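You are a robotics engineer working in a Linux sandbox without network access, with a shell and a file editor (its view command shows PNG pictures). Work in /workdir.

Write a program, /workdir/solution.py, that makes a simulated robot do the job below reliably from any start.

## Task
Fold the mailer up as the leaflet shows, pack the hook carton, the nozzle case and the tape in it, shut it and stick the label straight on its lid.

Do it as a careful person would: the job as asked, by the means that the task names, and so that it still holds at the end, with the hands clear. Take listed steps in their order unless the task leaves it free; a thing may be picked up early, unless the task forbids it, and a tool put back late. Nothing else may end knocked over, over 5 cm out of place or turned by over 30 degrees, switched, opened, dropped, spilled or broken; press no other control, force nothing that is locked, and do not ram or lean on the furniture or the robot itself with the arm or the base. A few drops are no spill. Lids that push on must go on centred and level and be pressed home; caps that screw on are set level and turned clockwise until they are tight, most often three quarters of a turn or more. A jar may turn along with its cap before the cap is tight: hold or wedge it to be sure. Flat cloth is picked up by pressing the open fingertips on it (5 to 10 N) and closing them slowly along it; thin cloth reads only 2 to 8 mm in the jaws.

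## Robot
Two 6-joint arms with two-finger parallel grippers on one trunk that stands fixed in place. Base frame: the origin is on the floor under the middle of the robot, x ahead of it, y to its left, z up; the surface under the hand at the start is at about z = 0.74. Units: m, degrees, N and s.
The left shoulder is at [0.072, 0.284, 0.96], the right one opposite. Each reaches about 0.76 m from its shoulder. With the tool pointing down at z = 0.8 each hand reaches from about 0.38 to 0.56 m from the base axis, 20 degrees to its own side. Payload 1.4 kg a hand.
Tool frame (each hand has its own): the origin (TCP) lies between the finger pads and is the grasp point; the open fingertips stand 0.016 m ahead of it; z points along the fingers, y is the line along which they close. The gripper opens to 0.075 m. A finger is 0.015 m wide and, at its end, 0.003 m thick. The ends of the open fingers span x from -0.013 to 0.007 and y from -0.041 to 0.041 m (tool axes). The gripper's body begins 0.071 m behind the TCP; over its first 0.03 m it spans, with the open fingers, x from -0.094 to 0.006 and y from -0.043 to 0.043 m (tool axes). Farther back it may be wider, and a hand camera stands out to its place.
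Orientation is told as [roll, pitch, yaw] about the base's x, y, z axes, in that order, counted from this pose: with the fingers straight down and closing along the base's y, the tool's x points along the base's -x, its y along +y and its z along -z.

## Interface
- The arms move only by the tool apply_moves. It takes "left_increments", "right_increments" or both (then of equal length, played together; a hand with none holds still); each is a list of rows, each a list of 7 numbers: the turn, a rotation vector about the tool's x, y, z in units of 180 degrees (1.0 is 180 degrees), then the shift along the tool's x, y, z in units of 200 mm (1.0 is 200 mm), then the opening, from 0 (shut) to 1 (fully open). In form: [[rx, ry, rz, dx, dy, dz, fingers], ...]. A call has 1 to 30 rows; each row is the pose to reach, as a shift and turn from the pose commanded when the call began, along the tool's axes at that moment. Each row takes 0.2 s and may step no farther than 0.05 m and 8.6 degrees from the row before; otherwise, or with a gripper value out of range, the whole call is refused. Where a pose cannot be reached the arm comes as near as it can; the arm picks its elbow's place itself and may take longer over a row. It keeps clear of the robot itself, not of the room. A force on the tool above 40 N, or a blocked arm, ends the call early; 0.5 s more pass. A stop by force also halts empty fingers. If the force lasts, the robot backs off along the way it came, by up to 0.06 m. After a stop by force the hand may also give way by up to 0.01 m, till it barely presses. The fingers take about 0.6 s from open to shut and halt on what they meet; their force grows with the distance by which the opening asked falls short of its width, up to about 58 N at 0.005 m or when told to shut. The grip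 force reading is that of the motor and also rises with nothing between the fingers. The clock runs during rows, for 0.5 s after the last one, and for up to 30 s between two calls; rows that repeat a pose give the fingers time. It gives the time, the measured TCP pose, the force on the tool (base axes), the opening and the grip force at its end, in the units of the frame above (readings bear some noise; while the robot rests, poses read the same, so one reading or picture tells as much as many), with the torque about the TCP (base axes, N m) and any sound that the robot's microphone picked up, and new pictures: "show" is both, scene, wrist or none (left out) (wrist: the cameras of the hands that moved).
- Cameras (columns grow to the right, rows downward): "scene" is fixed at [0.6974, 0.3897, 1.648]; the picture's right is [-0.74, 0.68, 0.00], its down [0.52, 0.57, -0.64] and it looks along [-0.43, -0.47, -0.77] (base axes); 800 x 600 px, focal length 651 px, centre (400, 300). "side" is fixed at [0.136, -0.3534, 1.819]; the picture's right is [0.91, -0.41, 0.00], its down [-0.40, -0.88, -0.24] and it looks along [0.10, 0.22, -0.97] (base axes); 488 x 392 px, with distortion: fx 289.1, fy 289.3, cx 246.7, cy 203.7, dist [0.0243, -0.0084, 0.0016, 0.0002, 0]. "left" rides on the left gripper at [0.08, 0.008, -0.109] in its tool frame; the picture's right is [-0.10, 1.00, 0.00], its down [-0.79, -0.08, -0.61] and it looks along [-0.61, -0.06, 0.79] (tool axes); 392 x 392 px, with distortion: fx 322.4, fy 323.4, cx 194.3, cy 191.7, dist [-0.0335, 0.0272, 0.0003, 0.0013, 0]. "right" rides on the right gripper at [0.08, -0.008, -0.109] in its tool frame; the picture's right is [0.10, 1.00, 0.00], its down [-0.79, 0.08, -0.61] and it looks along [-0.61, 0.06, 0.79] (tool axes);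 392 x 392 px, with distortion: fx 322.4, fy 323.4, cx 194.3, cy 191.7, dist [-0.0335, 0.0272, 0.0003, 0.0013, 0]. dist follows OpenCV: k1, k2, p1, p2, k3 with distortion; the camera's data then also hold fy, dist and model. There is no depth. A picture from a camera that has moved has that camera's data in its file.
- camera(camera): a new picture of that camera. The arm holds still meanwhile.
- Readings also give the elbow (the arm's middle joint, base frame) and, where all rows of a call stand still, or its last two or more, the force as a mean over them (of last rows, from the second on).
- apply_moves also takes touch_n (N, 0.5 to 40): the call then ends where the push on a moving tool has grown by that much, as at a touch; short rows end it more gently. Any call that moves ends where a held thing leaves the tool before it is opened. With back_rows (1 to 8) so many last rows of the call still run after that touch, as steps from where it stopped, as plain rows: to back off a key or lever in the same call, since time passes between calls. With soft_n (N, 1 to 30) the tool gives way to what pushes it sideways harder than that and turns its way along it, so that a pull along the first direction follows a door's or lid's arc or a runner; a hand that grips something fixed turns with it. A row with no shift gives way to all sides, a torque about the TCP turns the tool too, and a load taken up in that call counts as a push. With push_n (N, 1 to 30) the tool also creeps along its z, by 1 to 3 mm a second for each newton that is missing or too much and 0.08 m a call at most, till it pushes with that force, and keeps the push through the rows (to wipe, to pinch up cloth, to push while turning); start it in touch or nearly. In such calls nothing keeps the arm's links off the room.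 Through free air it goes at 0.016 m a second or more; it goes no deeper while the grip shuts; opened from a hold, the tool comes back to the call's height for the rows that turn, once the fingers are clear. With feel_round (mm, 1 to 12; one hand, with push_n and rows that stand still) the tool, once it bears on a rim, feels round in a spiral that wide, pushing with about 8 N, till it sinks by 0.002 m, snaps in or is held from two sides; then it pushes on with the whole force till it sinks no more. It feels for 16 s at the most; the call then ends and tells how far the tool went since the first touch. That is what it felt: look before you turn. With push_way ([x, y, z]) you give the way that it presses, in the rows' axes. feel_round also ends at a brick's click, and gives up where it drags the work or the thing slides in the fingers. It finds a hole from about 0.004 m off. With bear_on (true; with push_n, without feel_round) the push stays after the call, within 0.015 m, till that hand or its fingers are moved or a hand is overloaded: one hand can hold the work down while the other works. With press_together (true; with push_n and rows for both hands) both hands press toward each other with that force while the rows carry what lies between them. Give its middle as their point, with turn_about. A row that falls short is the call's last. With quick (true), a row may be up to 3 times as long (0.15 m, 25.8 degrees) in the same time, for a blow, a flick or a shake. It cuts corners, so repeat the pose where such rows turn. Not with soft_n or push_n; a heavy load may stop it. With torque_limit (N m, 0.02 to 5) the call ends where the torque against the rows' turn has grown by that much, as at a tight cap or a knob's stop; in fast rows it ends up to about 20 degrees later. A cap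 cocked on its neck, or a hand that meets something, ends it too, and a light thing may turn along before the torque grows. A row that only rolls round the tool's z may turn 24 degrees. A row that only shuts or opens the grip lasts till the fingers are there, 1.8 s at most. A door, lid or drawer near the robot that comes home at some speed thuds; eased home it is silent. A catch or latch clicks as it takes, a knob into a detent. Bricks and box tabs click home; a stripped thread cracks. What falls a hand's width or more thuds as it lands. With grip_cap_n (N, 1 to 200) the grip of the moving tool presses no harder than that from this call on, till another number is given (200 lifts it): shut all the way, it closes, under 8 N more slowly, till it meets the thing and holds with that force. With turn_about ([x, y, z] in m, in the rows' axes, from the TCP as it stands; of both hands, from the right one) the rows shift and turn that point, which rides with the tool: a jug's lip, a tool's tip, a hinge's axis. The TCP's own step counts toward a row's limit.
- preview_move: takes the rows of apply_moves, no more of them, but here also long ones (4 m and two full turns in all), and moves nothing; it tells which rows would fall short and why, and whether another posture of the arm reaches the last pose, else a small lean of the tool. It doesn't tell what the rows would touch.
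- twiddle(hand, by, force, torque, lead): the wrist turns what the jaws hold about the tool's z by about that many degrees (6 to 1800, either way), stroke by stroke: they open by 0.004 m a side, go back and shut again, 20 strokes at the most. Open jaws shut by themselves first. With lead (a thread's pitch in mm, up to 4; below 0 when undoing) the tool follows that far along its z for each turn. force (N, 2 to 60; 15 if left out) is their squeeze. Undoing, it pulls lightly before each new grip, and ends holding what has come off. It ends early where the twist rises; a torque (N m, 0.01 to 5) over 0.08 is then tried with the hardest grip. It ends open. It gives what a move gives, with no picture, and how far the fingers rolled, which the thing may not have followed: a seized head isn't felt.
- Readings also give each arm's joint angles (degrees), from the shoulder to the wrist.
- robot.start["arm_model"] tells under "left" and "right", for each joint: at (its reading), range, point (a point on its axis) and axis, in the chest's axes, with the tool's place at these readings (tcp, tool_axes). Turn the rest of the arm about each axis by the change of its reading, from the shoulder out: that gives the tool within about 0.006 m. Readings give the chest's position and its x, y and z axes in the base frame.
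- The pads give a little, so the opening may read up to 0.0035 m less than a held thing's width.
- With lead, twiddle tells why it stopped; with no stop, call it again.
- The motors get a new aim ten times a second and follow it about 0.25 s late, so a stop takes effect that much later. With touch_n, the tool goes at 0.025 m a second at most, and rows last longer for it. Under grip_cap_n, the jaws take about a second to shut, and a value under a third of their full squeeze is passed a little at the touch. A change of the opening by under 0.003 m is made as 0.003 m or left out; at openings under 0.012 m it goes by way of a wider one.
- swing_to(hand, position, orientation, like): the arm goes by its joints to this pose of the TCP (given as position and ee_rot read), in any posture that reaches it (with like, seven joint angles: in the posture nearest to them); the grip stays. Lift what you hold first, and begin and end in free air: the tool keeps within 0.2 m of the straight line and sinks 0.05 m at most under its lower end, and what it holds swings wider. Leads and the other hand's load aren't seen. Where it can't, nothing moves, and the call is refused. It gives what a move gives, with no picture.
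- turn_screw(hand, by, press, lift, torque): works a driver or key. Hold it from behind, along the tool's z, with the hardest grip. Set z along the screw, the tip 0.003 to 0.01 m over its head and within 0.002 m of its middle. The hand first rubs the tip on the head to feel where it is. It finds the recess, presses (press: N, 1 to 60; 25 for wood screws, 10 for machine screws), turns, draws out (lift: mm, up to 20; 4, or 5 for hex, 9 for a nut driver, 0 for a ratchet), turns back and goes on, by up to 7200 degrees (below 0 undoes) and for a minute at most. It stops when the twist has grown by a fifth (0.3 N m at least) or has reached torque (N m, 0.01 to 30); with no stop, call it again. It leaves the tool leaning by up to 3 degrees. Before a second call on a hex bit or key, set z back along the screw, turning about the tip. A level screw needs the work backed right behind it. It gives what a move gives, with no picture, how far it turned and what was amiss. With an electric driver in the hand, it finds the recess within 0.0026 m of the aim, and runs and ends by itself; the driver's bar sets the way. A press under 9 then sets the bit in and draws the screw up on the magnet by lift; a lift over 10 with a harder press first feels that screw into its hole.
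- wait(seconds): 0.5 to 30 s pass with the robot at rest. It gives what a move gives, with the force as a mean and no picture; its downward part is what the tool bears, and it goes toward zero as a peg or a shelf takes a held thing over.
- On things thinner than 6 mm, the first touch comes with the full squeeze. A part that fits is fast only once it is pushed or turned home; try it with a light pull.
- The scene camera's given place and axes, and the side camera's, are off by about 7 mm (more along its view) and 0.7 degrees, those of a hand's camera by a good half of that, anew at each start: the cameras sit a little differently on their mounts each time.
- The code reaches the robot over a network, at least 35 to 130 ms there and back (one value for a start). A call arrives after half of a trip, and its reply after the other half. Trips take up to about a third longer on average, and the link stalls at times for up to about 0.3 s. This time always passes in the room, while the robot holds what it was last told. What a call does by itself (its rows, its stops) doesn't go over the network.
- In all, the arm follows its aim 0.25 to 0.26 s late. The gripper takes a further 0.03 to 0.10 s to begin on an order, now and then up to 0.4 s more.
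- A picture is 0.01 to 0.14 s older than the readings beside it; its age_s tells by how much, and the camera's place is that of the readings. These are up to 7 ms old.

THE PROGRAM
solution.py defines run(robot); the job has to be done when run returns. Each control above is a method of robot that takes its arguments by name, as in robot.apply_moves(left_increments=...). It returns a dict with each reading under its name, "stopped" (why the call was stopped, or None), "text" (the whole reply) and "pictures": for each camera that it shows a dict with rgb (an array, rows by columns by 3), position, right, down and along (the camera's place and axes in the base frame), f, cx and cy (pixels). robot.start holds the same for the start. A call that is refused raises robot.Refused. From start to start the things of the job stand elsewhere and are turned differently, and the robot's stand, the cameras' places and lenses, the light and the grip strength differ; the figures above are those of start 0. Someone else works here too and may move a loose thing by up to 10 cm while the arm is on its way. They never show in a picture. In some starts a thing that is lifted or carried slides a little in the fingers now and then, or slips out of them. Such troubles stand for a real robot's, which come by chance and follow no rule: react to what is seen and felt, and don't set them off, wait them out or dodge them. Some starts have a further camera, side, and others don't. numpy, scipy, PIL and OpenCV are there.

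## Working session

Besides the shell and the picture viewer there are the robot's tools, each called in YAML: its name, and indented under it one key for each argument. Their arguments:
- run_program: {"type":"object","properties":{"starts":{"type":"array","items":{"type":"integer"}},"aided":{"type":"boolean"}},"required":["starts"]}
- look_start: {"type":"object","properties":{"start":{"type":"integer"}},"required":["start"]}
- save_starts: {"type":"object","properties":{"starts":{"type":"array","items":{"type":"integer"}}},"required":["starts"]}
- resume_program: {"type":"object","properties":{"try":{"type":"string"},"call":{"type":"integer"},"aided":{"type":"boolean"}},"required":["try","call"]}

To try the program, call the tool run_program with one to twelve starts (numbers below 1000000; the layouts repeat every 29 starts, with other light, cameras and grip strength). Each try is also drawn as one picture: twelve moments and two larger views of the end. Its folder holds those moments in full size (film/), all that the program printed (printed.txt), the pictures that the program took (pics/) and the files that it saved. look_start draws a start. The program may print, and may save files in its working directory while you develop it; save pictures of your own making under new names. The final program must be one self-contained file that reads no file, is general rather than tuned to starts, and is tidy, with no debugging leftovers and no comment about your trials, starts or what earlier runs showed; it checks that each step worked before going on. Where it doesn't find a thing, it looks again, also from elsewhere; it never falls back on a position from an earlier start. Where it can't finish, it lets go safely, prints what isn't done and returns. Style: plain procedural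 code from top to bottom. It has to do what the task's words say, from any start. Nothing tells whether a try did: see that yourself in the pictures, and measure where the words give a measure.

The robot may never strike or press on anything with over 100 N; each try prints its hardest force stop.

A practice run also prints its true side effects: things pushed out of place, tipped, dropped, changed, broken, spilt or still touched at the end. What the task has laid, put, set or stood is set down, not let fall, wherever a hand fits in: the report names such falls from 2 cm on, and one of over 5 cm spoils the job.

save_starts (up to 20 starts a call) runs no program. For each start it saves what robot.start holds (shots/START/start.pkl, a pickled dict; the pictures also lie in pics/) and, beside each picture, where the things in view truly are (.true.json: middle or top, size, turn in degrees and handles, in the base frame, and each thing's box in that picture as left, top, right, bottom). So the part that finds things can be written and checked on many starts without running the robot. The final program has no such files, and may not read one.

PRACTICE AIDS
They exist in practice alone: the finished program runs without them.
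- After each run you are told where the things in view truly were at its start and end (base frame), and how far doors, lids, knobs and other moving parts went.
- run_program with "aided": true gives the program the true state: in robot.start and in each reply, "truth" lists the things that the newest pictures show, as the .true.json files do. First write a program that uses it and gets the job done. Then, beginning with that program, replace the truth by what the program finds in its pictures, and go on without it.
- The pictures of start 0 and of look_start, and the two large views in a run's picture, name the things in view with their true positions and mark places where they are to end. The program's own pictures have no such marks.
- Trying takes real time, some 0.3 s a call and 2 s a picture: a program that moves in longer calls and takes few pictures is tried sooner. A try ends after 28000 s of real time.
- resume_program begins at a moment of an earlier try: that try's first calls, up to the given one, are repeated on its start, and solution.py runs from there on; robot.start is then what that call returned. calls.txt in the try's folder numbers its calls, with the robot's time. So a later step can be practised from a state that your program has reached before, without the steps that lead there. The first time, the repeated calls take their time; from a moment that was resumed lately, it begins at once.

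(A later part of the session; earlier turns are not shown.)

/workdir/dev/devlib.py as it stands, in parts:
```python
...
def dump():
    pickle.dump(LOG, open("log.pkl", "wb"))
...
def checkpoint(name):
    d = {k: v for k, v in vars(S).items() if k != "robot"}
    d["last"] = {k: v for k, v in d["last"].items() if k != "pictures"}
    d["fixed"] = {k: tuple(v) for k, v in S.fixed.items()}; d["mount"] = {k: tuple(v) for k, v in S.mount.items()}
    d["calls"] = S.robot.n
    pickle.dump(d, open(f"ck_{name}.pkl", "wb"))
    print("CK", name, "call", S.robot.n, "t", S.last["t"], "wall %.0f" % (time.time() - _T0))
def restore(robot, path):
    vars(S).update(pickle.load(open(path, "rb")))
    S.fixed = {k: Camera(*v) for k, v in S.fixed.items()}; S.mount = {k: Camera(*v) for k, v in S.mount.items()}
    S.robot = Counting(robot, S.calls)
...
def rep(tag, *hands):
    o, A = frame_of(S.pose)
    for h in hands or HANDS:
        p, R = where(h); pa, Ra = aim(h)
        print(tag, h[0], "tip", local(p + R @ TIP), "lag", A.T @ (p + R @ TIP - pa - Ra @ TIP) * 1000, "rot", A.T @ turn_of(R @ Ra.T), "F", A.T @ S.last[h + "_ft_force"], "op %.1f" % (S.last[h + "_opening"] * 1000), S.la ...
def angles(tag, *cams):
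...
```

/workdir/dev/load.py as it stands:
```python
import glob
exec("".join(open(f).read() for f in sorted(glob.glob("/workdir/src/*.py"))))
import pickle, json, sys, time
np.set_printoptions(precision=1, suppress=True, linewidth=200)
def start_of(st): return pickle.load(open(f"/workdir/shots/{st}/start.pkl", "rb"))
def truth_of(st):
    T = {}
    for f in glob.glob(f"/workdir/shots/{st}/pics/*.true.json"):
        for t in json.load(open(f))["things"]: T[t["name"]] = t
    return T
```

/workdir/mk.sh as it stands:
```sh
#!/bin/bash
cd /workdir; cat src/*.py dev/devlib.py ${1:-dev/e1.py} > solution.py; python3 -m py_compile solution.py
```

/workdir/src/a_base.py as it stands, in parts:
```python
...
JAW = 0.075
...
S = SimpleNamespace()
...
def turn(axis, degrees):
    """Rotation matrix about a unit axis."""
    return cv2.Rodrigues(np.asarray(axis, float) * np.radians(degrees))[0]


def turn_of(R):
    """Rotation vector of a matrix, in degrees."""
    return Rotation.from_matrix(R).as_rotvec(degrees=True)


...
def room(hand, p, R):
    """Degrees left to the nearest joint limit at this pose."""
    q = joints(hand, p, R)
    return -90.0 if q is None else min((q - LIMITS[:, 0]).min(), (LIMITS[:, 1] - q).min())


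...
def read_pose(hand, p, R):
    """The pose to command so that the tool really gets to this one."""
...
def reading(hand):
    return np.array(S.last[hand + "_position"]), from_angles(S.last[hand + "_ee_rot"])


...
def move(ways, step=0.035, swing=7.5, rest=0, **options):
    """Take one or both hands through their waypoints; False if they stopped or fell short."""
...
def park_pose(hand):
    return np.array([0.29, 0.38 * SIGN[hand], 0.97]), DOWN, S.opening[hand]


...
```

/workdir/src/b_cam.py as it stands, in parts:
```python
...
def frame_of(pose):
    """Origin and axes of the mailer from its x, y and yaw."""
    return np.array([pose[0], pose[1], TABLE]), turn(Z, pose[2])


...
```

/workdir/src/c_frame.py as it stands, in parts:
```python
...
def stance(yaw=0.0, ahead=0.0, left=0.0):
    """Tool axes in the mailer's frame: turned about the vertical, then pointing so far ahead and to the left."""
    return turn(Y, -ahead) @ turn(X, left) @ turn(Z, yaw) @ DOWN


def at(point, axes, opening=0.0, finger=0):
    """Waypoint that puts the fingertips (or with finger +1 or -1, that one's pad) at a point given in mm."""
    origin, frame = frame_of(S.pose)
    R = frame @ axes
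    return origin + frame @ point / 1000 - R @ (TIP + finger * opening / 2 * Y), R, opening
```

View /workdir/v/a.png

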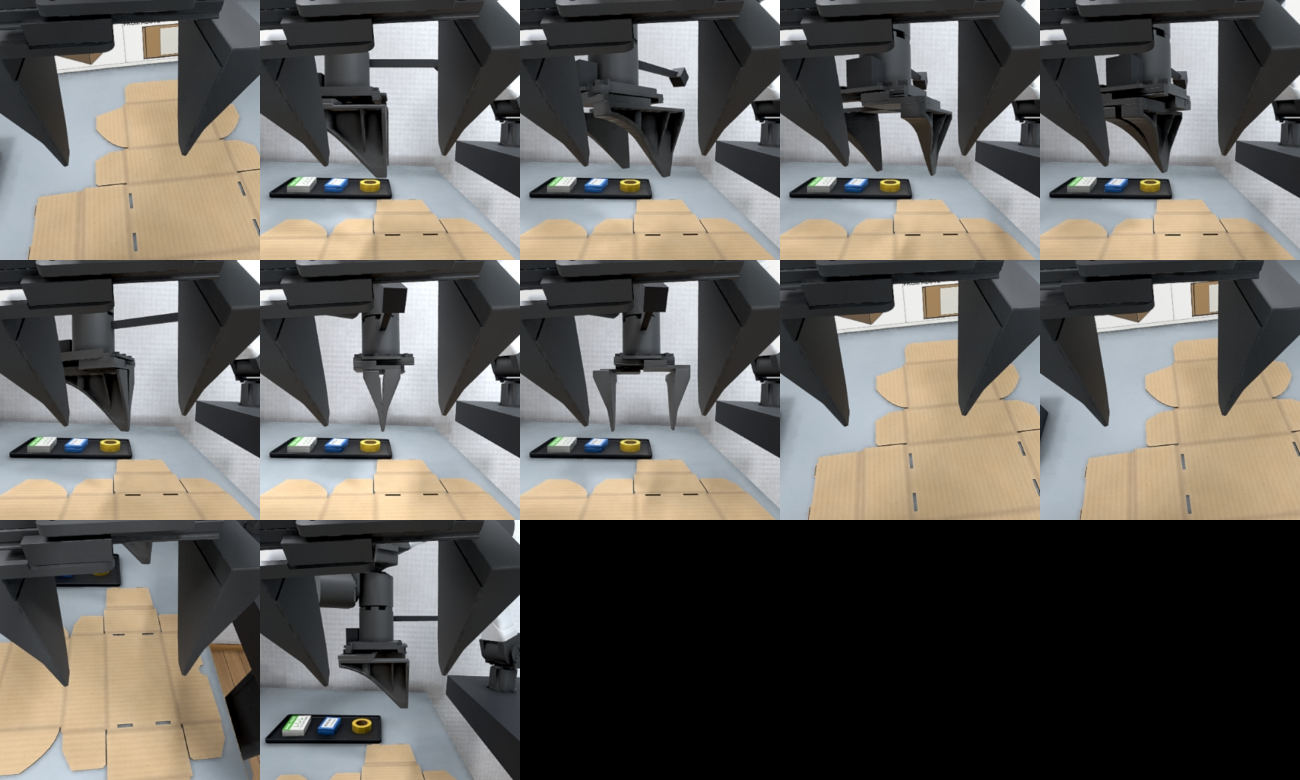

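```bash
cd /workdir; cat > dev/e1.py <<'E'
def run(robot):
    restore(robot, "/workdir/runs/007_start28/ck_cal.pkl")
    u = 82; e = 139.5; L = 49.5; op = 0.064; vA = e + 4 - 64
    A = lambda tilt, z, o=op: at([u, vA, z], stance(0, 0, tilt), o, -1)
    move({"left": [A(-3, 60), A(-3, 14)]}, rest=1)
    move({"left": [A(-3, -1)]}, step=0.004, rest=2); rep("down", "left")
    shut = lambda w: (w[0], w[1], 0.0)
    move({"left": [shut(A(-3, -1, 0.060))]}, rest=8, grip_cap_n=6); rep("shut", "left"); print(S.last["left_grip_force"]); angles("shut", "left")
    for t in (10, 25, 45):
        move({"left": [shut(A(t, -1 + 2.5 * np.sin(np.radians(t)), 0.059))]}, swing=3, rest=1); rep("t%d" % t, "left"); print(S.last["left_grip_force"]); angles("t%d" % t, "left")
    move({"left": [A(45, 3, JAW)]}, rest=3, grip_cap_n=200); angles("open", "left")
    move({"left": [A(20, 50, JAW)]}); angles("off", "left")
    RR = stance(90, 0, 15)
    move({"left": [at([u, 150, 70], stance(0, 0, -30), 0)]})
    move({"right": [at([10, -50, 60], RR, JAW), at([10, -50, 15], RR, JAW)]}, rest=1)
    move({"right": [at([10, -50, -3], RR, JAW)]}, step=0.005, rest=1)
    checkpoint("a")
    def arc(a, r, off=3.5):
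        c, s = np.cos(np.radians(a)), np.sin(np.radians(a))
        return at([u, 90 + r * c + off * s, max(3.5, 1.5 + r * s - off * c)], stance(0, 0, -50 + min(a, 90) / 90 * 20), 0)
    move({"left": [at([u, 155, 20], stance(0, 0, -50), 0), at([u, 150, 4], stance(0, 0, -50), 0), arc(5, 35)]}, step=0.01); rep("under", "left"); angles("under", "left")
    for top in (60, 90, 90, 120, 150):
        move({"left": [arc(a, 35) for a in range(10, top + 1, 10)]}, step=0.01, rest=2); rep("in%d" % top, "left"); angles("in%d" % top, "left")
        move({"left": [arc(a, 35) for a in range(top, 9, -10)]}, step=0.01); angles("off", "left")
    S.last = S.robot.wait(seconds=20); angles("wait", "left")
    dump()
E
./mk.sh
```

```text
(no output)
```

resume_program:
  try: "007_start28"
  call: 32
  aided: true

```text
start 28: the program ran to its end; ended at 116 s after 41 calls; force stops 0; side effects: order box is still touched; order box left back ear is still touched; order box left side is still touched; picture: runs/014_start28/film.png
truly, at the start (base frame, m): mailer middle [0.33, 0.002, 0.741], turned -86.0 degrees; hook carton middle [0.574, -0.285, 0.752], turned -83.0 degrees; mailer inside top [0.334, 0.002, 0.743], turned -86.0 degrees; nozzle case middle [0.494, -0.289, 0.752], turned -93.0 degrees; tape middle [0.414, -0.293, 0.752], turned 93.0 degrees; label middle [0.349, 0.374, 0.815], turned -88.0 degrees; mailer left outer wall middle [0.321, 0.127, 0.741], turned to -0.0 degrees (shut 90.0, open 0.0); mailer left wall top middle [0.319, 0.163, 0.741], turned to 0.0 degrees (shut 90.0, open 0.0); mailer left back ear middle [0.407, 0.121, 0.741], turned to 0.0 degrees (shut 90.0, open 0.0); mailer left front ear middle [0.237, 0.109, 0.741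], turned to -0.0 degrees (shut 90.0, open 0.0); mailer left inner wall middle [0.316, 0.198, 0.741], turned to 0.0 degrees (shut 90.0, open 0.0); mailer back wall middle [0.416, 0.007, 0.741], turned to -0.0 degrees (shut 90.0, open 0.0); mailer front wall middle [0.244, -0.004, 0.741], turned to 0.0 degrees (shut 90.0, open 0.0); mailer left lid wing middle [0.494, 0.119, 0.741], turned to 0.0 degrees (shut 90.0, open 0.0); mailer lid middle [0.501, 0.013, 0.741], turned to -0.0 degrees (shut 90.0, open 0.0); mailer right outer wall middle [0.338, -0.124, 0.741], turned to -0.0 degrees (shut 90.0, open 0.0)
truly, at the end (base frame, m): mailer middle [0.333, -0.005, 0.741], turned -87.0 degrees; hook carton middle [0.573, -0.286, 0.752], turned -82.0 degrees; mailer inside top [0.337, -0.004, 0.743], turned -87.0 degrees; nozzle case middle [0.494, -0.291, 0.752], turned -92.0 degrees; tape middle [0.414, -0.296, 0.752], turned 94.0 degrees; label middle [0.349, 0.374, 0.815], turned -88.0 degrees; mailer left back ear middle [0.413, 0.113, 0.741], turned to -0.0 degrees (shut 90.0, open 0.0); mailer left outer wall middle [0.327, 0.121, 0.741], turned to -0.0 degrees (shut 90.0, open 0.0); mailer left wall top middle [0.325, 0.157, 0.742], turned to 0.2 degrees (shut 90.0, open 0.0); mailer right outer wall middle [0.339, -0.13, 0.742], turned to 0.1 degrees (shut 90.0, open 0.0); mailer left inner wall middle [0.323, 0.192, 0.742], turned to -0.0 degrees (shut 90.0, open 0.0); mailer back wall middle [0.42, 0.0, 0.742], turned to 0.0 degrees (shut 90.0, open 0.0); mailer right back ear middle [0.424, -0.114, 0.742], turned to 0.0 degrees (shut 90.0, open 0.0); mailer front wall middle [0.247, -0.009, 0.742], turned to 0.0 degrees (shut 90.0, open 0.0); mailer right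 wall top middle [0.341, -0.166, 0.742], turned to 0.0 degrees (shut 90.0, open 0.0); mailer right front ear middle [0.254, -0.122, 0.742], turned to 0.0 degrees (shut 90.0, open 0.0)
truly, parts that move: mailer left outer wall turns from 90 (shut) to 0 (open) degrees: -0 at the start, -0 to -0 on the way, -0 at the end; mailer left wall top turns from 90 (shut) to 0 (open) degrees: 0 at the start, 0 to 0.2 on the way, 0.2 at the end; mailer left back ear turns from 90 (shut) to 0 (open) degrees: 0 at the start, 0 to 0.5 on the way, -0 at the end; mailer left front ear turns from 90 (shut) to 0 (open) degrees: -0 at the start, -0 to -0 on the way, 0 at the end; mailer left inner wall turns from 90 (shut) to 0 (open) degrees: 0 at the start, 0 to 0 on the way, -0 at the end; mailer back wall turns from 90 (shut) to 0 (open) degrees: -0 at the start, -0 to -0 on the way, 0 at the end; mailer front wall turns from 90 (shut) to 0 (open) degrees: 0 at the start, 0 to 0 on the way, 0 at the end; mailer left lid wing turns from 90 (shut) to 0 (open) degrees: 0 at the start, 0 to 0.2 on the way, 0.2 at the end
down l tip [ 81.3 111.5   1.7] lag [-0.7  0.1  4.4] rot [ 0.1  0.1 -0.1] F [ 3.2 -2.3  6.8] op 63.9 
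shut l tip [ 80.3 111.9   1.6] lag [-1.7  2.5  4.2] rot [ 0.3  0.3 -0.4] F [-1.2  2.7  6.7] op 48.9 
5.1
shut TRUE (array([330.,   0., 742.]), 4.0, 0) 
t10 l tip [ 81.  109.6   6.5] lag [-1.   1.1  2. ] rot [-0.   0.4 -0.2] F [-4.   3.6  3.9] op 29.1 
0.1
t10 TRUE (array([330.,   3., 741.]), 4.0, 0) 
t25 l tip [ 82.1 105.9  12.6] lag [ 0.1 -0.4  0.1] rot [-0.1  0.  -0.3] F [-3.   3.   1.4] op 0.0 
8.5
t25 TRUE (array([330.,   4., 742.]), 4.0, 0) 
t45 l tip [89.6 94.4 10.4] lag [-0. -0.  0.] rot [0. 0. 0.] F [-3.9  4.4 -0.1] op 0.0  left hand out of reach, approached as far as the arm can: row 6 (row 6: joint 4 at its end (1 is at the shoulder); short by 0.004 m and 4.0 degrees)
8.6
t45 TRUE (array([330.,   4., 742.]), 4.0, 0) 
open TRUE (array([337.,  -2., 742.]), 2.0, 0) 
off TRUE (array([333.,  -3., 742.]), 3.0, 0) 
CK a call 49 t 63.5 wall 30
under l tip [ 50.8 119.4   3.2] lag [-31.2  -5.8  -0.3] rot [-2.5  3.   6.8] F [-1.6  1.   7.1] op 0.0 
under TRUE (array([333.,  -5., 741.]), 3.0, 0) 
in60 l tip [ 55.9 109.5  21. ] lag [-26.2  -1.   -9.1] rot [0.1 2.  7. ] F [-0.6  0.5 -1.6] op 0.0 
in60 TRUE (array([333.,  -5., 741.]), 3.0, 0) 
off TRUE (array([333.,  -5., 741.]), 3.0, 0) 
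in90 l tip [59.6 93.1 27.1] lag [-22.4  -0.4  -9.4] rot [0.2 1.6 7.3] F [ 0.5 -0.  -1.7] op 0.0 
in90 TRUE (array([333.,  -5., 741.]), 3.0, 0) 
off TRUE (array([333.,  -5., 741.]), 3.0, 0) 
in90 l tip [59.7 92.5 27.4] lag [-22.3  -1.   -9.1] rot [0.2 1.5 7.1] F [-0.1  0.2 -2.4] op 0.0 
in90 TRUE (array([333.,  -5., 741.]), 3.0, 0) 
off TRUE (array([333.,  -5., 741.]), 3.0, 0) 
in120 l tip [61.8 75.  25.1] lag [-20.2  -0.5  -8.4] rot [0.1 1.9 7.2] F [ 0.6  0.4 -0.7] op 0.0 
in120 TRUE (array([333.,  -5., 741.]), 3.0, 0) 
off TRUE (array([333.,  -5., 741.]), 3.0, 0) 
in150 l tip [63.7 60.9 14.6] lag [-18.3  -0.5  -7.5] rot [0.4 1.9 7.1] F [-1.1  1.7  0.1] op 0.0 
in150 TRUE (array([333.,  -5., 741.]), 3.0, 0) 
off TRUE (array([333.,  -5., 741.]), 3.0, 0) 
wait TRUE (array([333.,  -5., 741.]), 3.0, 0)
```

```bash
cd /workdir; cut -c1-260 runs/014_start28/calls.txt | sed -n 30,60p; python3 dev/show.py 014 "range(0,8)" 330 4
```

```text
30 35.4 s camera
31 37.9 s apply_moves
32 39.6 s camera
33 42.9 s apply_moves
34 44.7 s apply_moves
35 47.1 s apply_moves
36 47.1 s camera
37 49.5 s apply_moves
38 49.6 s camera
39 51.4 s apply_moves
40 51.5 s camera
41 53.3 s apply_moves
42 53.4 s camera
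43 54.7 s apply_moves
44 54.8 s camera
45 56.0 s apply_moves
46 56.1 s camera
47 58.1 s apply_moves
48 61.9 s apply_moves
49 63.5 s apply_moves
50 66.3 s apply_moves
51 66.3 s camera
52 68.6 s apply_moves
53 68.6 s camera
54 70.4 s apply_moves
55 70.5 s camera
56 73.3 s apply_moves
57 73.4 s camera
58 75.9 s apply_moves
59 76.0 s camera
60 78.8 s apply_moves
```

View /workdir/v/a.png

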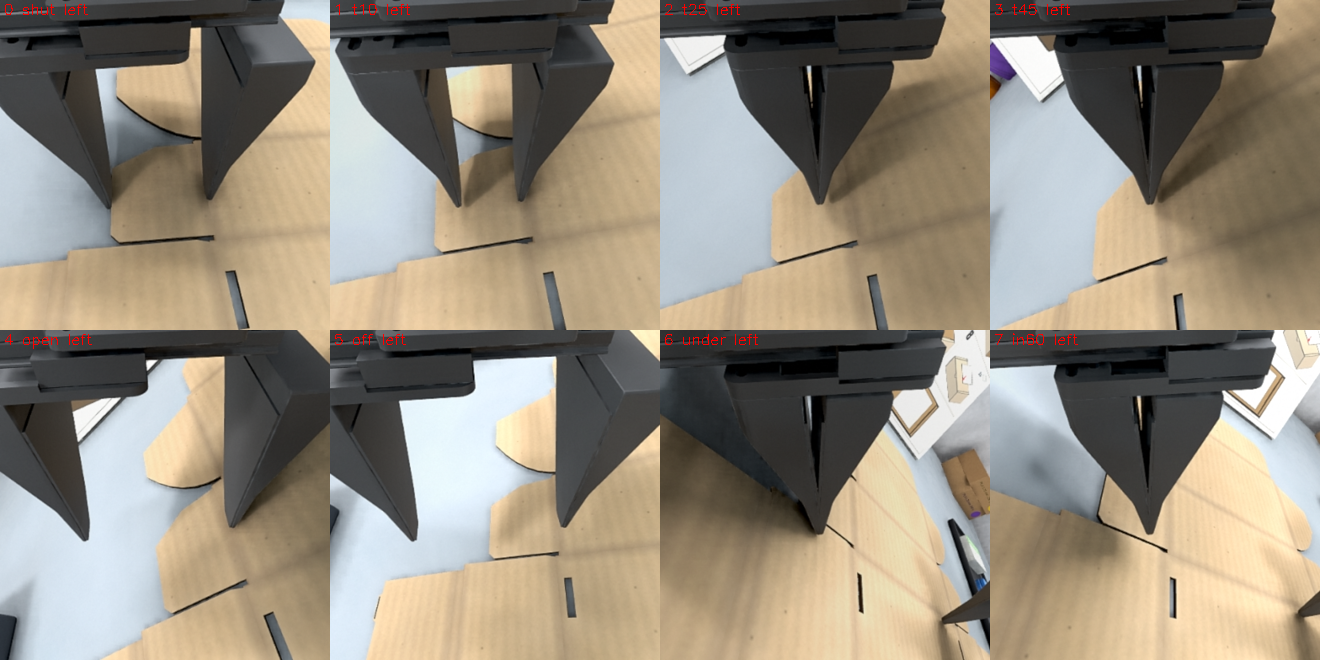

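```bash
cd /workdir; cat > dev/e1.py <<'E'
def run(robot):
    restore(robot, "/workdir/runs/007_start28/ck_cal.pkl")
    RR = stance(90, 0, 15)
    move({"right": [at([10, -50, 60], RR, JAW), at([10, -50, 15], RR, JAW)]}, rest=1)
    move({"right": [at([10, -50, -3], RR, JAW)]}, step=0.005, rest=1)
    R = stance(0, 0, -8); u = 80; e = 139.5; L = 49.5
    w = lambda v, z, R=R, op=0.04: at([u, v, z], R, op, 1)
    move({"left": [w(e + 3, 60), w(e + 3, 10)]}, rest=1)
    move({"left": [w(e + 3, -1.5)]}, step=0.004, rest=1); rep("down", "left")
    move({"left": [w(e - 4, -1), w(e - 14, -0.5)]}, step=0.004, rest=1); rep("push", "left")
    move({"left": [w(e - 14, 8), w(e - 16, 16), w(e - 20, 26), w(e - 25, 33)]}, step=0.004, rest=1); rep("lift", "left"); angles("lift", "left")
    move({"left": [w(145, 40)]}); angles("off", "left")
    def arc(a, r, off=3.5):
        c, s = np.cos(np.radians(a)), np.sin(np.radians(a))
        return at([u, 90 + r * c + off * s, max(2.5, 1.5 + r * s - off * c)], stance(0, 0, -50 + min(a, 90) / 90 * 20), 0)
    move({"left": [at([u, 155, 30], stance(0, 0, -50), 0), at([u, 150, 3], stance(0, 0, -50), 0), arc(5, 35)]}, step=0.01); rep("under", "left"); angles("under", "left")
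    checkpoint("a")
    for top in (60, 90, 90, 120, 150):
        move({"left": [arc(a, 35) for a in range(10, top + 1, 10)]}, step=0.01, rest=2); rep("in%d" % top, "left"); angles("in%d" % top, "left")
        move({"left": [arc(a, 35) for a in range(top, 9, -10)]}, step=0.01); angles("off", "left")
    S.last = S.robot.wait(seconds=20); angles("wait", "left")
    move({"left": [at([u, 150, 100], stance(0, 0, 0), 0)]}, rest=2); rep("up", "left")
    print(S.robot.preview_move(left_increments=[[0,0,0,0,0,0,0]]))
    for tilt in (32, 60):
        goal = at([u, 110, 100], stance(0, 0, tilt), 0)
        print(move({"left": [goal]}, rest=2)); print(S.last["text"]); print("goal", read_pose("left", *goal[:2])[0] * 1000, reading("left")[0] * 1000, room("left", *read_pose("left", *goal[:2])))
        S.last = S.robot.apply_moves(left_increments=[[0,0,0,0,0,0,0]] * 3); print(S.last["text"]); 
        move({"left": [at([u, 150, 100], stance(0, 0, 0), 0)]}, rest=2); rep("back", "left")
    dump()
E
./mk.sh
```

```text
(no output)
```

resume_program:
  try: "007_start28"
  call: 32
  aided: true

```text
start 28: the program crashed; ended at 116 s after 39 calls; force stops 0; side effects: order box is still touched; picture: runs/015_start28/film.png
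truly, at the start (base frame, m): mailer middle [0.33, 0.002, 0.741], turned -86.0 degrees; hook carton middle [0.574, -0.285, 0.752], turned -83.0 degrees; mailer inside top [0.334, 0.002, 0.743], turned -86.0 degrees; nozzle case middle [0.494, -0.289, 0.752], turned -93.0 degrees; tape middle [0.414, -0.293, 0.752], turned 93.0 degrees; label middle [0.349, 0.374, 0.815], turned -88.0 degrees; mailer left outer wall middle [0.321, 0.127, 0.741], turned to -0.0 degrees (shut 90.0, open 0.0); mailer left wall top middle [0.319, 0.163, 0.741], turned to 0.0 degrees (shut 90.0, open 0.0); mailer left back ear middle [0.407, 0.121, 0.741], turned to 0.0 degrees (shut 90.0, open 0.0); mailer left front ear middle [0.237, 0.109, 0.741], turned to -0.0 degrees (shut 90.0, open 0.0); mailer left inner wall middle [0.316, 0.198, 0.741], turned to 0.0 degrees (shut 90.0, open 0.0); mailer back wall middle [0.416, 0.007, 0.741], turned to -0.0 degrees (shut 90.0, open 0.0); mailer front wall middle [0.244, -0.004, 0.741], turned to 0.0 degrees (shut 90.0, open 0.0); mailer left lid wing middle [0.494, 0.119, 0.741], turned to 0.0 degrees (shut 90.0, open 0.0); mailer lid middle [0.501, 0.013, 0.741], turned to -0.0 degrees (shut 90.0, open 0.0); mailer right outer wall middle [0.338, -0.124, 0.741], turned to -0.0 degrees (shut 90.0, open 0.0)
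truly, at the end (base frame, m): mailer middle [0.33, 0.002, 0.741], turned -86.0 degrees; hook carton middle [0.574, -0.285, 0.752], turned -83.0 degrees; mailer inside top [0.334, 0.002, 0.743], turned -86.0 degrees; nozzle case middle [0.494, -0.289, 0.752], turned -93.0 degrees; tape middle [0.414, -0.293, 0.752], turned 93.0 degrees; label middle [0.349, 0.374, 0.815], turned -88.0 degrees; mailer right outer wall middle [0.338, -0.124, 0.741], turned to 0.0 degrees (shut 90.0, open 0.0); mailer back wall middle [0.416, 0.007, 0.741], turned to 0.0 degrees (shut 90.0, open 0.0); mailer right back ear middle [0.422, -0.106, 0.741], turned to 0.0 degrees (shut 90.0, open 0.0); mailer left back ear middle [0.408, 0.103, 0.765], turned to 75.0 degrees (shut 90.0, open 0.0); mailer right wall top middle [0.34, -0.16, 0.741], turned to -0.0 degrees (shut 90.0, open 0.0); mailer front wall middle [0.244, -0.004, 0.741], turned to 0.0 degrees (shut 90.0, open 0.0); mailer right front ear middle [0.252, -0.118, 0.741], turned to 0.0 degrees (shut 90.0, open 0.0); mailer left wall top middle [0.319, 0.163, 0.741], turned to -0.0 degrees (shut 90.0, open 0.0); mailer left outer wall middle [0.321, 0.127, 0.741], turned to -0.0 degrees (shut 90.0, open 0.0); mailer right inner wall middle [0.343, -0.195, 0.741], turned to -0.0 degrees (shut 90.0, open 0.0)
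truly, parts that move: mailer left outer wall turns from 90 (shut) to 0 (open) degrees: -0 at the start, -0 to -0 on the way, -0 at the end; mailer left wall top turns from 90 (shut) to 0 (open) degrees: 0 at the start, 0 to 0 on the way, -0 at the end; mailer left back ear turns from 90 (shut) to 0 (open) degrees: 0 at the start, 0 to 142.7 on the way, 75 at the end; mailer left front ear turns from 90 (shut) to 0 (open) degrees: -0 at the start, -0 to -0 on the way, -0 at the end; mailer left inner wall turns from 90 (shut) to 0 (open) degrees: 0 at the start, 0 to 0 on the way, 0 at the end; mailer back wall turns from 90 (shut) to 0 (open) degrees: -0 at the start, -0 to 0.4 on the way, 0 at the end; mailer front wall turns from 90 (shut) to 0 (open) degrees: 0 at the start, 0 to 0 on the way, 0 at the end; mailer left lid wing turns from 90 (shut) to 0 (open) degrees: 0 at the start, 0 to 0 on the way, 0 at the end
t the other arm; short by 0.003 m and 2.0 degrees)
right_position: [0.3438, -0.0451, 0.7621]
right_ee_rot: [-3.0, -13.2, 96.1]
right_ft_force: [-0.9, 0.2, 14.8]
right_wrist_torque: [-0.1, 0.32, 0.06]
right_opening: 0.075
right_grip_force: 0.1
right_joint angles: [43.3, 36.0, 0.0, 109.3, 24.2, 81.4, -51.6]
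right_elbow: [0.1871, -0.18, 1.1739]
left joints allow a turn about the tool's z of: [10.0, 0.0]
chest position: [-0.0002, 0.0001, 0.96]
chest axes: [[1.0, 0.0, 0.0002], [0.0, 1.0, 0.0], [-0.0002, 0.0, 1.0]]
goal [398.6  99.2 852.1] [398.5 101.4 852.5] -1.2994824511327607
t: 113.9
left_position: [0.3985, 0.1013, 0.8525]
left_ee_rot: [28.6, -1.5, -0.1]
left_ft_force: [-2.5, 2.8, 0.6]
left_mean force: [-3.58, 2.78, -0.47]
left_wrist_torque: [-0.03, -0.03, -0.03]
left_opening: 0.0
left_grip_force: 43.4
left_joint angles: [36.3, 56.9, 0.0, 54.5, 85.3, 113.6, 40.1]
left_elbow: [0.254, 0.157, 1.1041]
right_position: [0.3438, -0.0451, 0.7621]
right_ee_rot: [-3.0, -13.2, 96.1]
right_ft_force: [-1.4, -0.7, 15.6]
right_mean force: [-0.41, -0.82, 15.32]
right_wrist_torque: [-0.09, 0.28, 0.05]
right_opening: 0.075
right_grip_force: 0.2
right_joint angles: [43.3, 36.0, 0.0, 109.3, 24.2, 81.4, -51.6]
right_elbow: [0.1871, -0.18, 1.1739]
left joints allow a turn about the tool's z of: [10.0, 0.0]
chest position: [-0.0002, 0.0001, 0.96]
chest axes: [[1.0, 0.0, 0.0002], [0.0, 1.0, 0.0], [-0.0002, 0.0, 1.0]]
back l tip [ 80.5 151.3 100.6] lag [0.5 1.3 0.6] rot [ 1.   0.1 -0. ] F [ 2.7 -2.  -0.3] op 0.0 
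Traceback (most recent call last):
  File "solution.py", line 551, in run
    print(move({"left": [goal]}, rest=2)); print(S.last["text"]); print("goal", read_pose("left", *goal[:2])[0] * 1000, reading("left")[0] * 1000, room("left", *read_pose("left", *goal[:2])))
          ~~~~^^^^^^^^^^^^^^^^^^^^^^^^^^
  File "solution.py", line 169, in move
    S.last = S.robot.apply_moves(**increments, **options)
             ~~~~~~~~~~~~~~~~~~~^^^^^^^^^^^^^^^^^^^^^^^^^
  File "solution.py", line 496, in g
    return f(**kw)
Refused: row 7 steps farther than a row can; nothing moved
```

```bash
cd /workdir; head -50 runs/015_start28/printed.txt | cut -c1-420
```

```text
down l tip [ 79.6 123.1   3.2] lag [-0.4  0.4  1.9] rot [0.1 0.1 0.2] F [-1.6  0.4  3.6] op 39.9 
push l tip [ 78.5 117.2   2.5] lag [-1.5 11.5  0.2] rot [ 2.6  0.2 -0.4] F [-2.   5.5  4. ] op 40.2 
lift l tip [ 79.3 106.8  33.6] lag [-0.7 12.1 -2.2] rot [ 3.2 -0.1 -0.5] F [ 0.9  3.5 -0.1] op 40.2 
lift TRUE (array([330.,   2., 741.]), 4.0, 0) LBE=38
off TRUE (array([330.,   2., 741.]), 4.0, 0) LBE=14
under l tip [ 80.  127.1   1.3] lag [-0.   1.9 -1.2] rot [0.2 0.1 0.2] F [ 0.5  3.  -1.9] op 0.0 
under TRUE (array([330.,   2., 741.]), 4.0, 0) LBE=19
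CK a call 43 t 58.4 wall 34
in60 l tip [ 80.  112.4  27.6] lag [-0.   1.9 -2.4] rot [ 0.7 -0.4 -0.2] F [ 2.6  0.9 -1.9] op 0.0 
in60 TRUE (array([330.,   2., 741.]), 4.0, 0) LBE=56
off TRUE (array([330.,   2., 741.]), 4.0, 0) LBE=26
in90 l tip [79.3 96.2 34.6] lag [-0.7  2.7 -1.9] rot [ 0.7 -0.3 -0.3] F [-0.4  0.9 -1.2] op 0.0 
in90 TRUE (array([330.,   2., 741.]), 4.0, 0) LBE=82
off TRUE (array([330.,   2., 741.]), 4.0, 0) LBE=41
in90 l tip [79.2 96.6 34.7] lag [-0.8  3.1 -1.8] rot [ 0.7 -0.  -0.2] F [ 2.4  0.5 -1.5] op 0.0 
in90 TRUE (array([330.,   2., 741.]), 4.0, 0) LBE=82
off TRUE (array([330.,   2., 741.]), 4.0, 0) LBE=43
in120 l tip [79.8 78.6 34.2] lag [-0.2  3.1  0.6] rot [ 0.8  0.2 -0.3] F [-1.3  2.4  1.2] op 0.0 
in120 TRUE (array([330.,   2., 741.]), 4.0, 0) LBE=112
off TRUE (array([330.,   2., 741.]), 4.0, 0) LBE=57
in150 l tip [79.8 63.8 22.8] lag [-0.2  2.4  0.8] rot [ 0.1  0.  -0.2] F [-2.9  0.7  1.2] op 0.0 
in150 TRUE (array([330.,   2., 741.]), 4.0, 0) LBE=143
off TRUE (array([330.,   2., 741.]), 4.0, 0) LBE=75
wait TRUE (array([330.,   2., 741.]), 4.0, 0) LBE=75
up l tip [ 80.3 149.7 102.6] lag [ 0.3 -0.3  2.6] rot [-0.3 -0.2 -0.3] F [-2.   1.4 -0.1] op 0.0 
{'stopped': None, 'text': 'every row is in reach', 'every row is in reach': '', 'truth': [{'name': 'mailer', 'centre': [0.33, 0.002, 0.741], 'size': [0.186, 0.108, 0.003], 'yaw': -86.0, 'tilt': 0, 'foot_top_z': [0.74, 0.743]}, {'name': 'hook carton', 'centre': [0.574, -0.285, 0.752], 'size': [0.075, 0.048, 0.016], 'yaw': -83.0, 'tilt': 0, 'foot_top_z': [0.744, 0.76]}, {'name': 'mailer inside', 'top': [0.334, 0.002, 0
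False
t: 112.7
left_position: [0.3985, 0.1014, 0.8525]
left_ee_rot: [28.6, -1.5, -0.1]
left_ft_force: [-4.4, 4.9, 0.0]
left_wrist_torque: [-0.05, -0.02, 0.02]
left_opening: 0.0
left_grip_force: 43.3
left_joint angles: [36.3, 56.9, 0.0, 54.5, 85.3, 113.6, 40.2]
left_elbow: [0.254, 0.157, 1.1041]
left hand out of reach, approached as far as the arm can: row 5 (row 5: the arm would meet the other arm; short by 0.003 m and 2.0 degrees)
right_position: [0.3438, -0.0451, 0.7621]
right_ee_rot: [-3.0, -13.2, 96.1]
right_ft_force: [-0.9, 0.2, 14.8]
right_wrist_torque: [-0.1, 0.32, 0.06]
right_opening: 0.075
right_grip_force: 0.1
right_joint angles: [43.3, 36.0, 0.0, 109.3, 24.2, 81.4, -51.6]
right_elbow: [0.1871, -0.18, 1.1739]
left joints allow a turn about the tool's z of: [10.0, 0.0]
chest position: [-0.0002, 0.0001, 0.96]
chest axes: [[1.0, 0.0, 0.0002], [0.0, 1.0, 0.0], [-0.0002, 0.0, 1.0]]
goal [398.6  99.2 852.1] [398.5 101.4 852.5] -1.2994824511327607
t: 113.9
```

```bash
cd /workdir; cat > dev/e1.py <<'E'
def run(robot):
    restore(robot, "/workdir/runs/015_start28/ck_a.pkl")
    u = 80
    def arc(a, r, off=3.5):
        c, s = np.cos(np.radians(a)), np.sin(np.radians(a))
        return at([u, 90 + r * c + off * s, max(2.5, 1.5 + r * s - off * c)], stance(0, 0, -50 + min(a, 90) / 90 * 20), 0)
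    move({"left": [arc(a, 35) for a in range(10, 91, 10)]}, step=0.01, rest=2); angles("in90", "left")
    S.last = S.robot.wait(seconds=15)
    move({"left": [arc(a, 35) for a in range(90, 9, -10)]}, step=0.01); angles("off after 15 s", "left")
    move({"left": [arc(a, 35) for a in range(10, 181, 10)] + [at([u, 55, 2], stance(0, 0, -30), 0)]}, step=0.01, rest=2); rep("in180", "left"); angles("in180", "left")
    move({"left": [arc(a, 35) for a in range(180, 49, -10)]}, step=0.01); angles("off", "left")
    up = stance(0, 0, -10)
    move({"left": [at([u, 120, 70], up, 0), at([u, 70, 70], up, 0), at([u, 75, 40], up, 0)]})
    back = [at([u, 90 + 35 * np.cos(np.radians(a)) - 4 * np.sin(np.radians(a)), 1.5 + 35 * np.sin(np.radians(a)) + 3 * np.cos(np.radians(a))], up, 0) for a in range(90, -1, -10)]
    move({"left": back[:6]}, step=0.01, rest=2); angles("back40", "left")
    move({"left": back[:6][::-1] + [at([u, 75, 40], up, 0)]}, step=0.01, rest=2); angles("off", "left")
    move({"left": back + [at([u, 125, 0], up, 0)]}, step=0.01, rest=5); angles("flat", "left")
    move({"left": back[::-1] + [at([u, 75, 40], up, 0)]}, step=0.01, rest=2); angles("off", "left")
    move({"left": [at([u, 75, 100], up, 0)], "right": [at([10, -50, 100], stance(90, 0, 15), JAW)]})
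    move({"left": [at([u, 150, 100], stance(), 0)], "right": [park_pose("right")]}, rest=2); rep("up", "left")
    p0, R0 = S.command["left"]
    rows = [[*(turn_of(R0.T @ turn(X, k * 7) @ R0) / 180), 0, 0, 0, 0] for k in range(1, 9)]
    S.last = S.robot.apply_moves(left_increments=rows); print(S.last["text"].split("right_position")[0])
    S.last = S.robot.apply_moves(left_increments=[[0,0,0,0,0,0,0]] * 3); print(S.last["text"].split("right_position")[0])
    S.command["left"] = reading("left")
    move({"left": [at([u, 150, 100], stance(0, 0, 0), 0)]}, rest=2); rep("back", "left")
    dump()
E
./mk.sh
```

```text
(no output)
```

resume_program:
  try: "015_start28"
  call: 43
  aided: true

```text
start 28: the program ran to its end; ended at 113 s after 23 calls; force stops 0; side effects: none; picture: runs/016_start28/film.png
truly, at the start (base frame, m): mailer middle [0.33, 0.002, 0.741], turned -86.0 degrees; hook carton middle [0.574, -0.285, 0.752], turned -83.0 degrees; mailer inside top [0.334, 0.002, 0.743], turned -86.0 degrees; nozzle case middle [0.494, -0.289, 0.752], turned -93.0 degrees; tape middle [0.414, -0.293, 0.752], turned 93.0 degrees; label middle [0.349, 0.374, 0.815], turned -88.0 degrees; mailer left outer wall middle [0.321, 0.127, 0.741], turned to -0.0 degrees (shut 90.0, open 0.0); mailer left wall top middle [0.319, 0.163, 0.741], turned to 0.0 degrees (shut 90.0, open 0.0); mailer left back ear middle [0.407, 0.121, 0.741], turned to 0.0 degrees (shut 90.0, open 0.0); mailer left front ear middle [0.237, 0.109, 0.741], turned to -0.0 degrees (shut 90.0, open 0.0); mailer left inner wall middle [0.316, 0.198, 0.741], turned to 0.0 degrees (shut 90.0, open 0.0); mailer back wall middle [0.416, 0.007, 0.741], turned to -0.0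 degrees (shut 90.0, open 0.0); mailer front wall middle [0.244, -0.004, 0.741], turned to 0.0 degrees (shut 90.0, open 0.0); mailer left lid wing middle [0.494, 0.119, 0.741], turned to 0.0 degrees (shut 90.0, open 0.0); mailer lid middle [0.501, 0.013, 0.741], turned to -0.0 degrees (shut 90.0, open 0.0); mailer right outer wall middle [0.338, -0.124, 0.741], turned to -0.0 degrees (shut 90.0, open 0.0)
truly, at the end (base frame, m): mailer middle [0.33, 0.002, 0.742], turned -86.0 degrees; hook carton middle [0.574, -0.285, 0.752], turned -83.0 degrees; mailer inside top [0.334, 0.002, 0.743], turned -86.0 degrees; nozzle case middle [0.494, -0.289, 0.752], turned -93.0 degrees; tape middle [0.414, -0.293, 0.752], turned 93.0 degrees; label middle [0.349, 0.374, 0.815], turned -88.0 degrees; mailer left back ear middle [0.407, 0.118, 0.753], turned to 29.0 degrees (shut 90.0, open 0.0); mailer left wall top middle [0.319, 0.163, 0.741], turned to -0.0 degrees (shut 90.0, open 0.0); mailer left outer wall middle [0.321, 0.127, 0.741], turned to -0.0 degrees (shut 90.0, open 0.0); mailer left inner wall middle [0.317, 0.198, 0.741], turned to 0.0 degrees (shut 90.0, open 0.0); mailer left lid wing middle [0.494, 0.119, 0.742], turned to 0.0 degrees (shut 90.0, open 0.0); mailer back wall middle [0.416, 0.007, 0.741], turned to -0.0 degrees (shut 90.0, open 0.0); mailer left front ear middle [0.237, 0.109, 0.742], turned to 0.0 degrees (shut 90.0, open 0.0); mailer lid middle [0.501, 0.013, 0.742], turned to 0.1 degrees (shut 90.0, open 0.0); label feeder middle [0.386, 0.375, 0.777], turned -88.0 degrees; mailer front wall middle [0.244, -0.004, 0.742], turned to 0.0 degrees (shut 90.0, open 0.0)
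truly, parts that move: mailer left outer wall turns from 90 (shut) to 0 (open) degrees: -0 at the start, -0 to -0 on the way, -0 at the end; mailer left wall top turns from 90 (shut) to 0 (open) degrees: 0 at the start, 0 to 0 on the way, -0 at the end; mailer left back ear turns from 90 (shut) to 0 (open) degrees: 0 at the start, 0 to 172 on the way, 29 at the end; mailer left front ear turns from 90 (shut) to 0 (open) degrees: -0 at the start, -0 to -0 on the way, 0 at the end; mailer left inner wall turns from 90 (shut) to 0 (open) degrees: 0 at the start, 0 to 0 on the way, 0 at the end; mailer back wall turns from 90 (shut) to 0 (open) degrees: -0 at the start, -0 to 0.3 on the way, -0 at the end; mailer front wall turns from 90 (shut) to 0 (open) degrees: 0 at the start, 0 to 0 on the way, 0 at the end; mailer left lid wing turns from 90 (shut) to 0 (open) degrees: 0 at the start, 0 to 0 on the way, 0 at the end
in90 TRUE (array([330.,   2., 741.]), 4.0, 0) LBE=81
off after 15 s TRUE (array([330.,   2., 741.]), 4.0, 0) LBE=47
in180 l tip [78.9 55.6  7.3] lag [-1.1  0.6  5.3] rot [-0.5  0.8 -0.3] F [ 1.   5.5 10.1] op 0.0 
in180 TRUE (array([330.,   2., 741.]), 4.0, 0) LBE=172
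off TRUE (array([330.,   2., 741.]), 4.0, 0) LBE=93
back40 TRUE (array([330.,   2., 741.]), 4.0, 0) LBE=41
off TRUE (array([330.,   2., 741.]), 4.0, 0) LBE=70
flat TRUE (array([330.,   2., 741.]), 4.0, 0) 
off TRUE (array([330.,   2., 741.]), 4.0, 0) LBE=29
up l tip [ 80.6 148.5 101.3] lag [ 0.6 -1.5  1.3] rot [-0.2  0.  -0. ] F [ 2.4 -1.5 -0.3] op 0.0 
t: 109.4
left_position: [0.4047, 0.1464, 0.8525]
left_ee_rot: [41.0, -4.2, -2.3]
left_ft_force: [-3.5, 3.3, -1.0]
left_wrist_torque: [-0.15, -0.16, -0.01]
left_opening: 0.0
left_grip_force: 43.6
left_joint angles: [35.1, 56.7, 0.0, 59.8, 85.8, 125.5, 41.6]
left_elbow: [0.2571, 0.1619, 1.1049]
left hand out of reach, approached as far as the arm can: row 7 (row 7: joint 4 at its end (1 is at the shoulder); short by 0.001 m and 7.0 degrees)

t: 110.6
left_position: [0.4047, 0.1464, 0.8525]
left_ee_rot: [40.9, -4.2, -2.3]
left_ft_force: [-2.9, 3.0, -0.3]
left_mean force: [-3.11, 3.03, -0.32]
left_wrist_torque: [-0.15, -0.21, 0.0]
left_opening: 0.0
left_grip_force: 43.9
left_joint angles: [35.1, 56.7, 0.0, 59.8, 85.8, 125.5, 41.6]
left_elbow: [0.2571, 0.1619, 1.1049]

back l tip [ 75.1 155.5 104.2] lag [-4.9  5.5  4.2] rot [ 1.5  1.4 -0.2] F [ 3.  -1.1  1.7] op 0.0
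```

```bash
cd /workdir; python3 - <<'E'
import cv2,glob,numpy as np
fs=["runs/005_start28/pics/%03d_left.png"%i for i in (5,15,17)]+["runs/003_start28/pics/010_left.png"]
ims=[cv2.resize(cv2.imread(f)[::-1,::-1][20:300,70:350],(560,560),interpolation=cv2.INTER_CUBIC) for f in fs]
ims=[np.uint8(255*(i/255.)**0.6) for i in ims]
cv2.imwrite("v/a.png",np.vstack([np.hstack(ims[i:i+2]) for i in range(0,len(ims),2)]))
E
cat > dev/lay.py <<'E'
exec(open("/workdir/dev/load.py").read())
for st in range(29):
    T = truth_of(st); m = T["mailer"]; pose = [*m["centre"][:2], m["yaw"] + 90]; o, A = frame_of(pose)
    loc = lambda n: np.round((A.T @ (np.array(T[n]["centre"]) - o))[:2] * 1000).astype(int) if n in T else None
    print(st, "x %.2f y %+.2f yaw %+.0f" % tuple(pose), "label", loc("label"), "%+.0f" % (T["label"]["yaw"] + 90 - pose[2]) if "label" in T else "", "items", loc("hook carton"), loc("nozzle case"), loc("tape"), list(start_of(st)["pictures"]))
E
python3 dev/lay.py
```

```text
0 x 0.31 y -0.11 yaw +21 label [173 357] -29 items [-129 -417] [ -67 -366] [  -4 -315] ['scene', 'right', 'left', 'side']
1 x 0.44 y -0.13 yaw -11 label [-100  434] -16 items [  85 -349] [ 126 -280] [ 168 -212] ['scene', 'right', 'left', 'side']
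2 x 0.32 y -0.11 yaw -2 label [ 32 372] -15 items [ 222 -301] [ 149 -335] [  76 -368] ['scene', 'right', 'left', 'side']
3 x 0.38 y +0.00 yaw -3 label [-15 371] -27 items [ 138 -465] [ 126 -386] [ 116 -306] ['scene', 'right', 'left', 'side']
4 x 0.27 y -0.08 yaw -6 label [-26 440] +17 items [ 141 -218] [ 124 -296] [ 106 -373] ['scene', 'right', 'left', 'side']
5 x 0.35 y +0.02 yaw +13 label [ 99 365] -22 items [  23 -316] [ -20 -383] [ -64 -450] ['scene', 'right', 'left', 'side']
6 x 0.32 y +0.00 yaw +19 label [184 326] -45 items [  21 -376] [ -45 -330] [-111 -284] ['scene', 'right', 'left', 'side']
7 x 0.41 y -0.07 yaw +31 label [231 361] -27 items [ -71 -333] [   3 -364] [  77 -395] ['scene', 'right', 'left', 'side']
8 x 0.37 y -0.13 yaw -18 label [-101  421] +32 items [ 281 -291] [ 205 -263] [ 130 -236] ['scene', 'right', 'left', 'side']
9 x 0.46 y -0.05 yaw +4 label [ 96 415] -6 items [  65 -279] [  78 -358] [  92 -437] ['scene', 'right', 'left', 'side']
10 x 0.43 y -0.18 yaw -11 label [-53 434] +0 items [ 160 -226] [ 237 -245] [ 314 -265] ['scene', 'right', 'left', 'side']
11 x 0.29 y +0.02 yaw -4 label [-16 403] +2 items [ 217 -259] [ 163 -318] [ 110 -378] ['scene', 'right', 'left', 'side']
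12 x 0.26 y -0.09 yaw -23 label [-85 382] +48 items [ 118 -251] [ 125 -330] [ 130 -410] ['scene', 'right', 'left', 'side']
13 x 0.36 y -0.14 yaw -15 label [-42 379] +16 items [ 261 -227] [ 187 -260] [ 113 -291] ['scene', 'right', 'left', 'side']
14 x 0.42 y +0.05 yaw +1 label [ 30 380] +2 items [ 143 -418] [ 107 -346] [  70 -275] ['scene', 'right', 'left', 'side']
15 x 0.35 y -0.13 yaw -12 label [  6 397] +9 items [ 153 -229] [ 227 -199] [ 302 -169] ['scene', 'right', 'left', 'side']
16 x 0.47 y +0.00 yaw -5 label [ 35 355] +12 items [  55 -280] [  58 -360] [  61 -440] ['scene', 'right', 'left', 'side']
17 x 0.38 y +0.09 yaw -6 label [ 22 377] -15 items [   1 -313] [  53 -373] [ 106 -434] ['scene', 'right', 'left', 'side']
18 x 0.36 y +0.04 yaw -5 label [ 52 382] +11 items [  33 -345] [ 111 -332] [ 190 -317] ['scene', 'right', 'left', 'side']
19 x 0.33 y +0.04 yaw +14 label [135 322] -22 items [  86 -365] [   7 -376] [ -72 -387] ['scene', 'right', 'left', 'side']
20 x 0.33 y -0.06 yaw +13 label [ 87 363] -24 items [  34 -354] [ -42 -329] [-117 -304] ['scene', 'right', 'left', 'side']
21 x 0.26 y -0.10 yaw +0 label [ 70 411] -32 items [  30 -317] [ 103 -284] [ 176 -252] ['scene', 'right', 'left', 'side']
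22 x 0.43 y +0.07 yaw +5 label [ 15 397] -10 items [ 180 -308] [ 120 -361] [  60 -414] ['scene', 'right', 'left', 'side']
23 x 0.31 y +0.07 yaw +1 label [ 35 336] +18 items [ 126 -394] [ 205 -404] [ 285 -413] ['scene', 'right', 'left', 'side']
24 x 0.35 y -0.05 yaw -20 label [-81 438] -4 items [ 101 -318] [ 175 -287] [ 248 -255] ['scene', 'right', 'left', 'side']
25 x 0.30 y -0.02 yaw -6 label [ 28 401] -1 items [ 112 -446] [  74 -376] [  34 -306] ['scene', 'right', 'left', 'side']
26 x 0.41 y +0.01 yaw -16 label [-55 368] +31 items [  92 -284] [ 161 -324] [ 230 -364] ['scene', 'right', 'left', 'side']
27 x 0.31 y -0.05 yaw -4 label [ -7 436] -3 items [ 270 -341] [ 232 -270] [ 193 -200] ['scene', 'right', 'left', 'side']
28 x 0.33 y +0.00 yaw +4 label [ 45 370] -2 items [ 223 -303] [ 143 -302] [  63 -300] ['scene', 'right', 'left', 'side']
```

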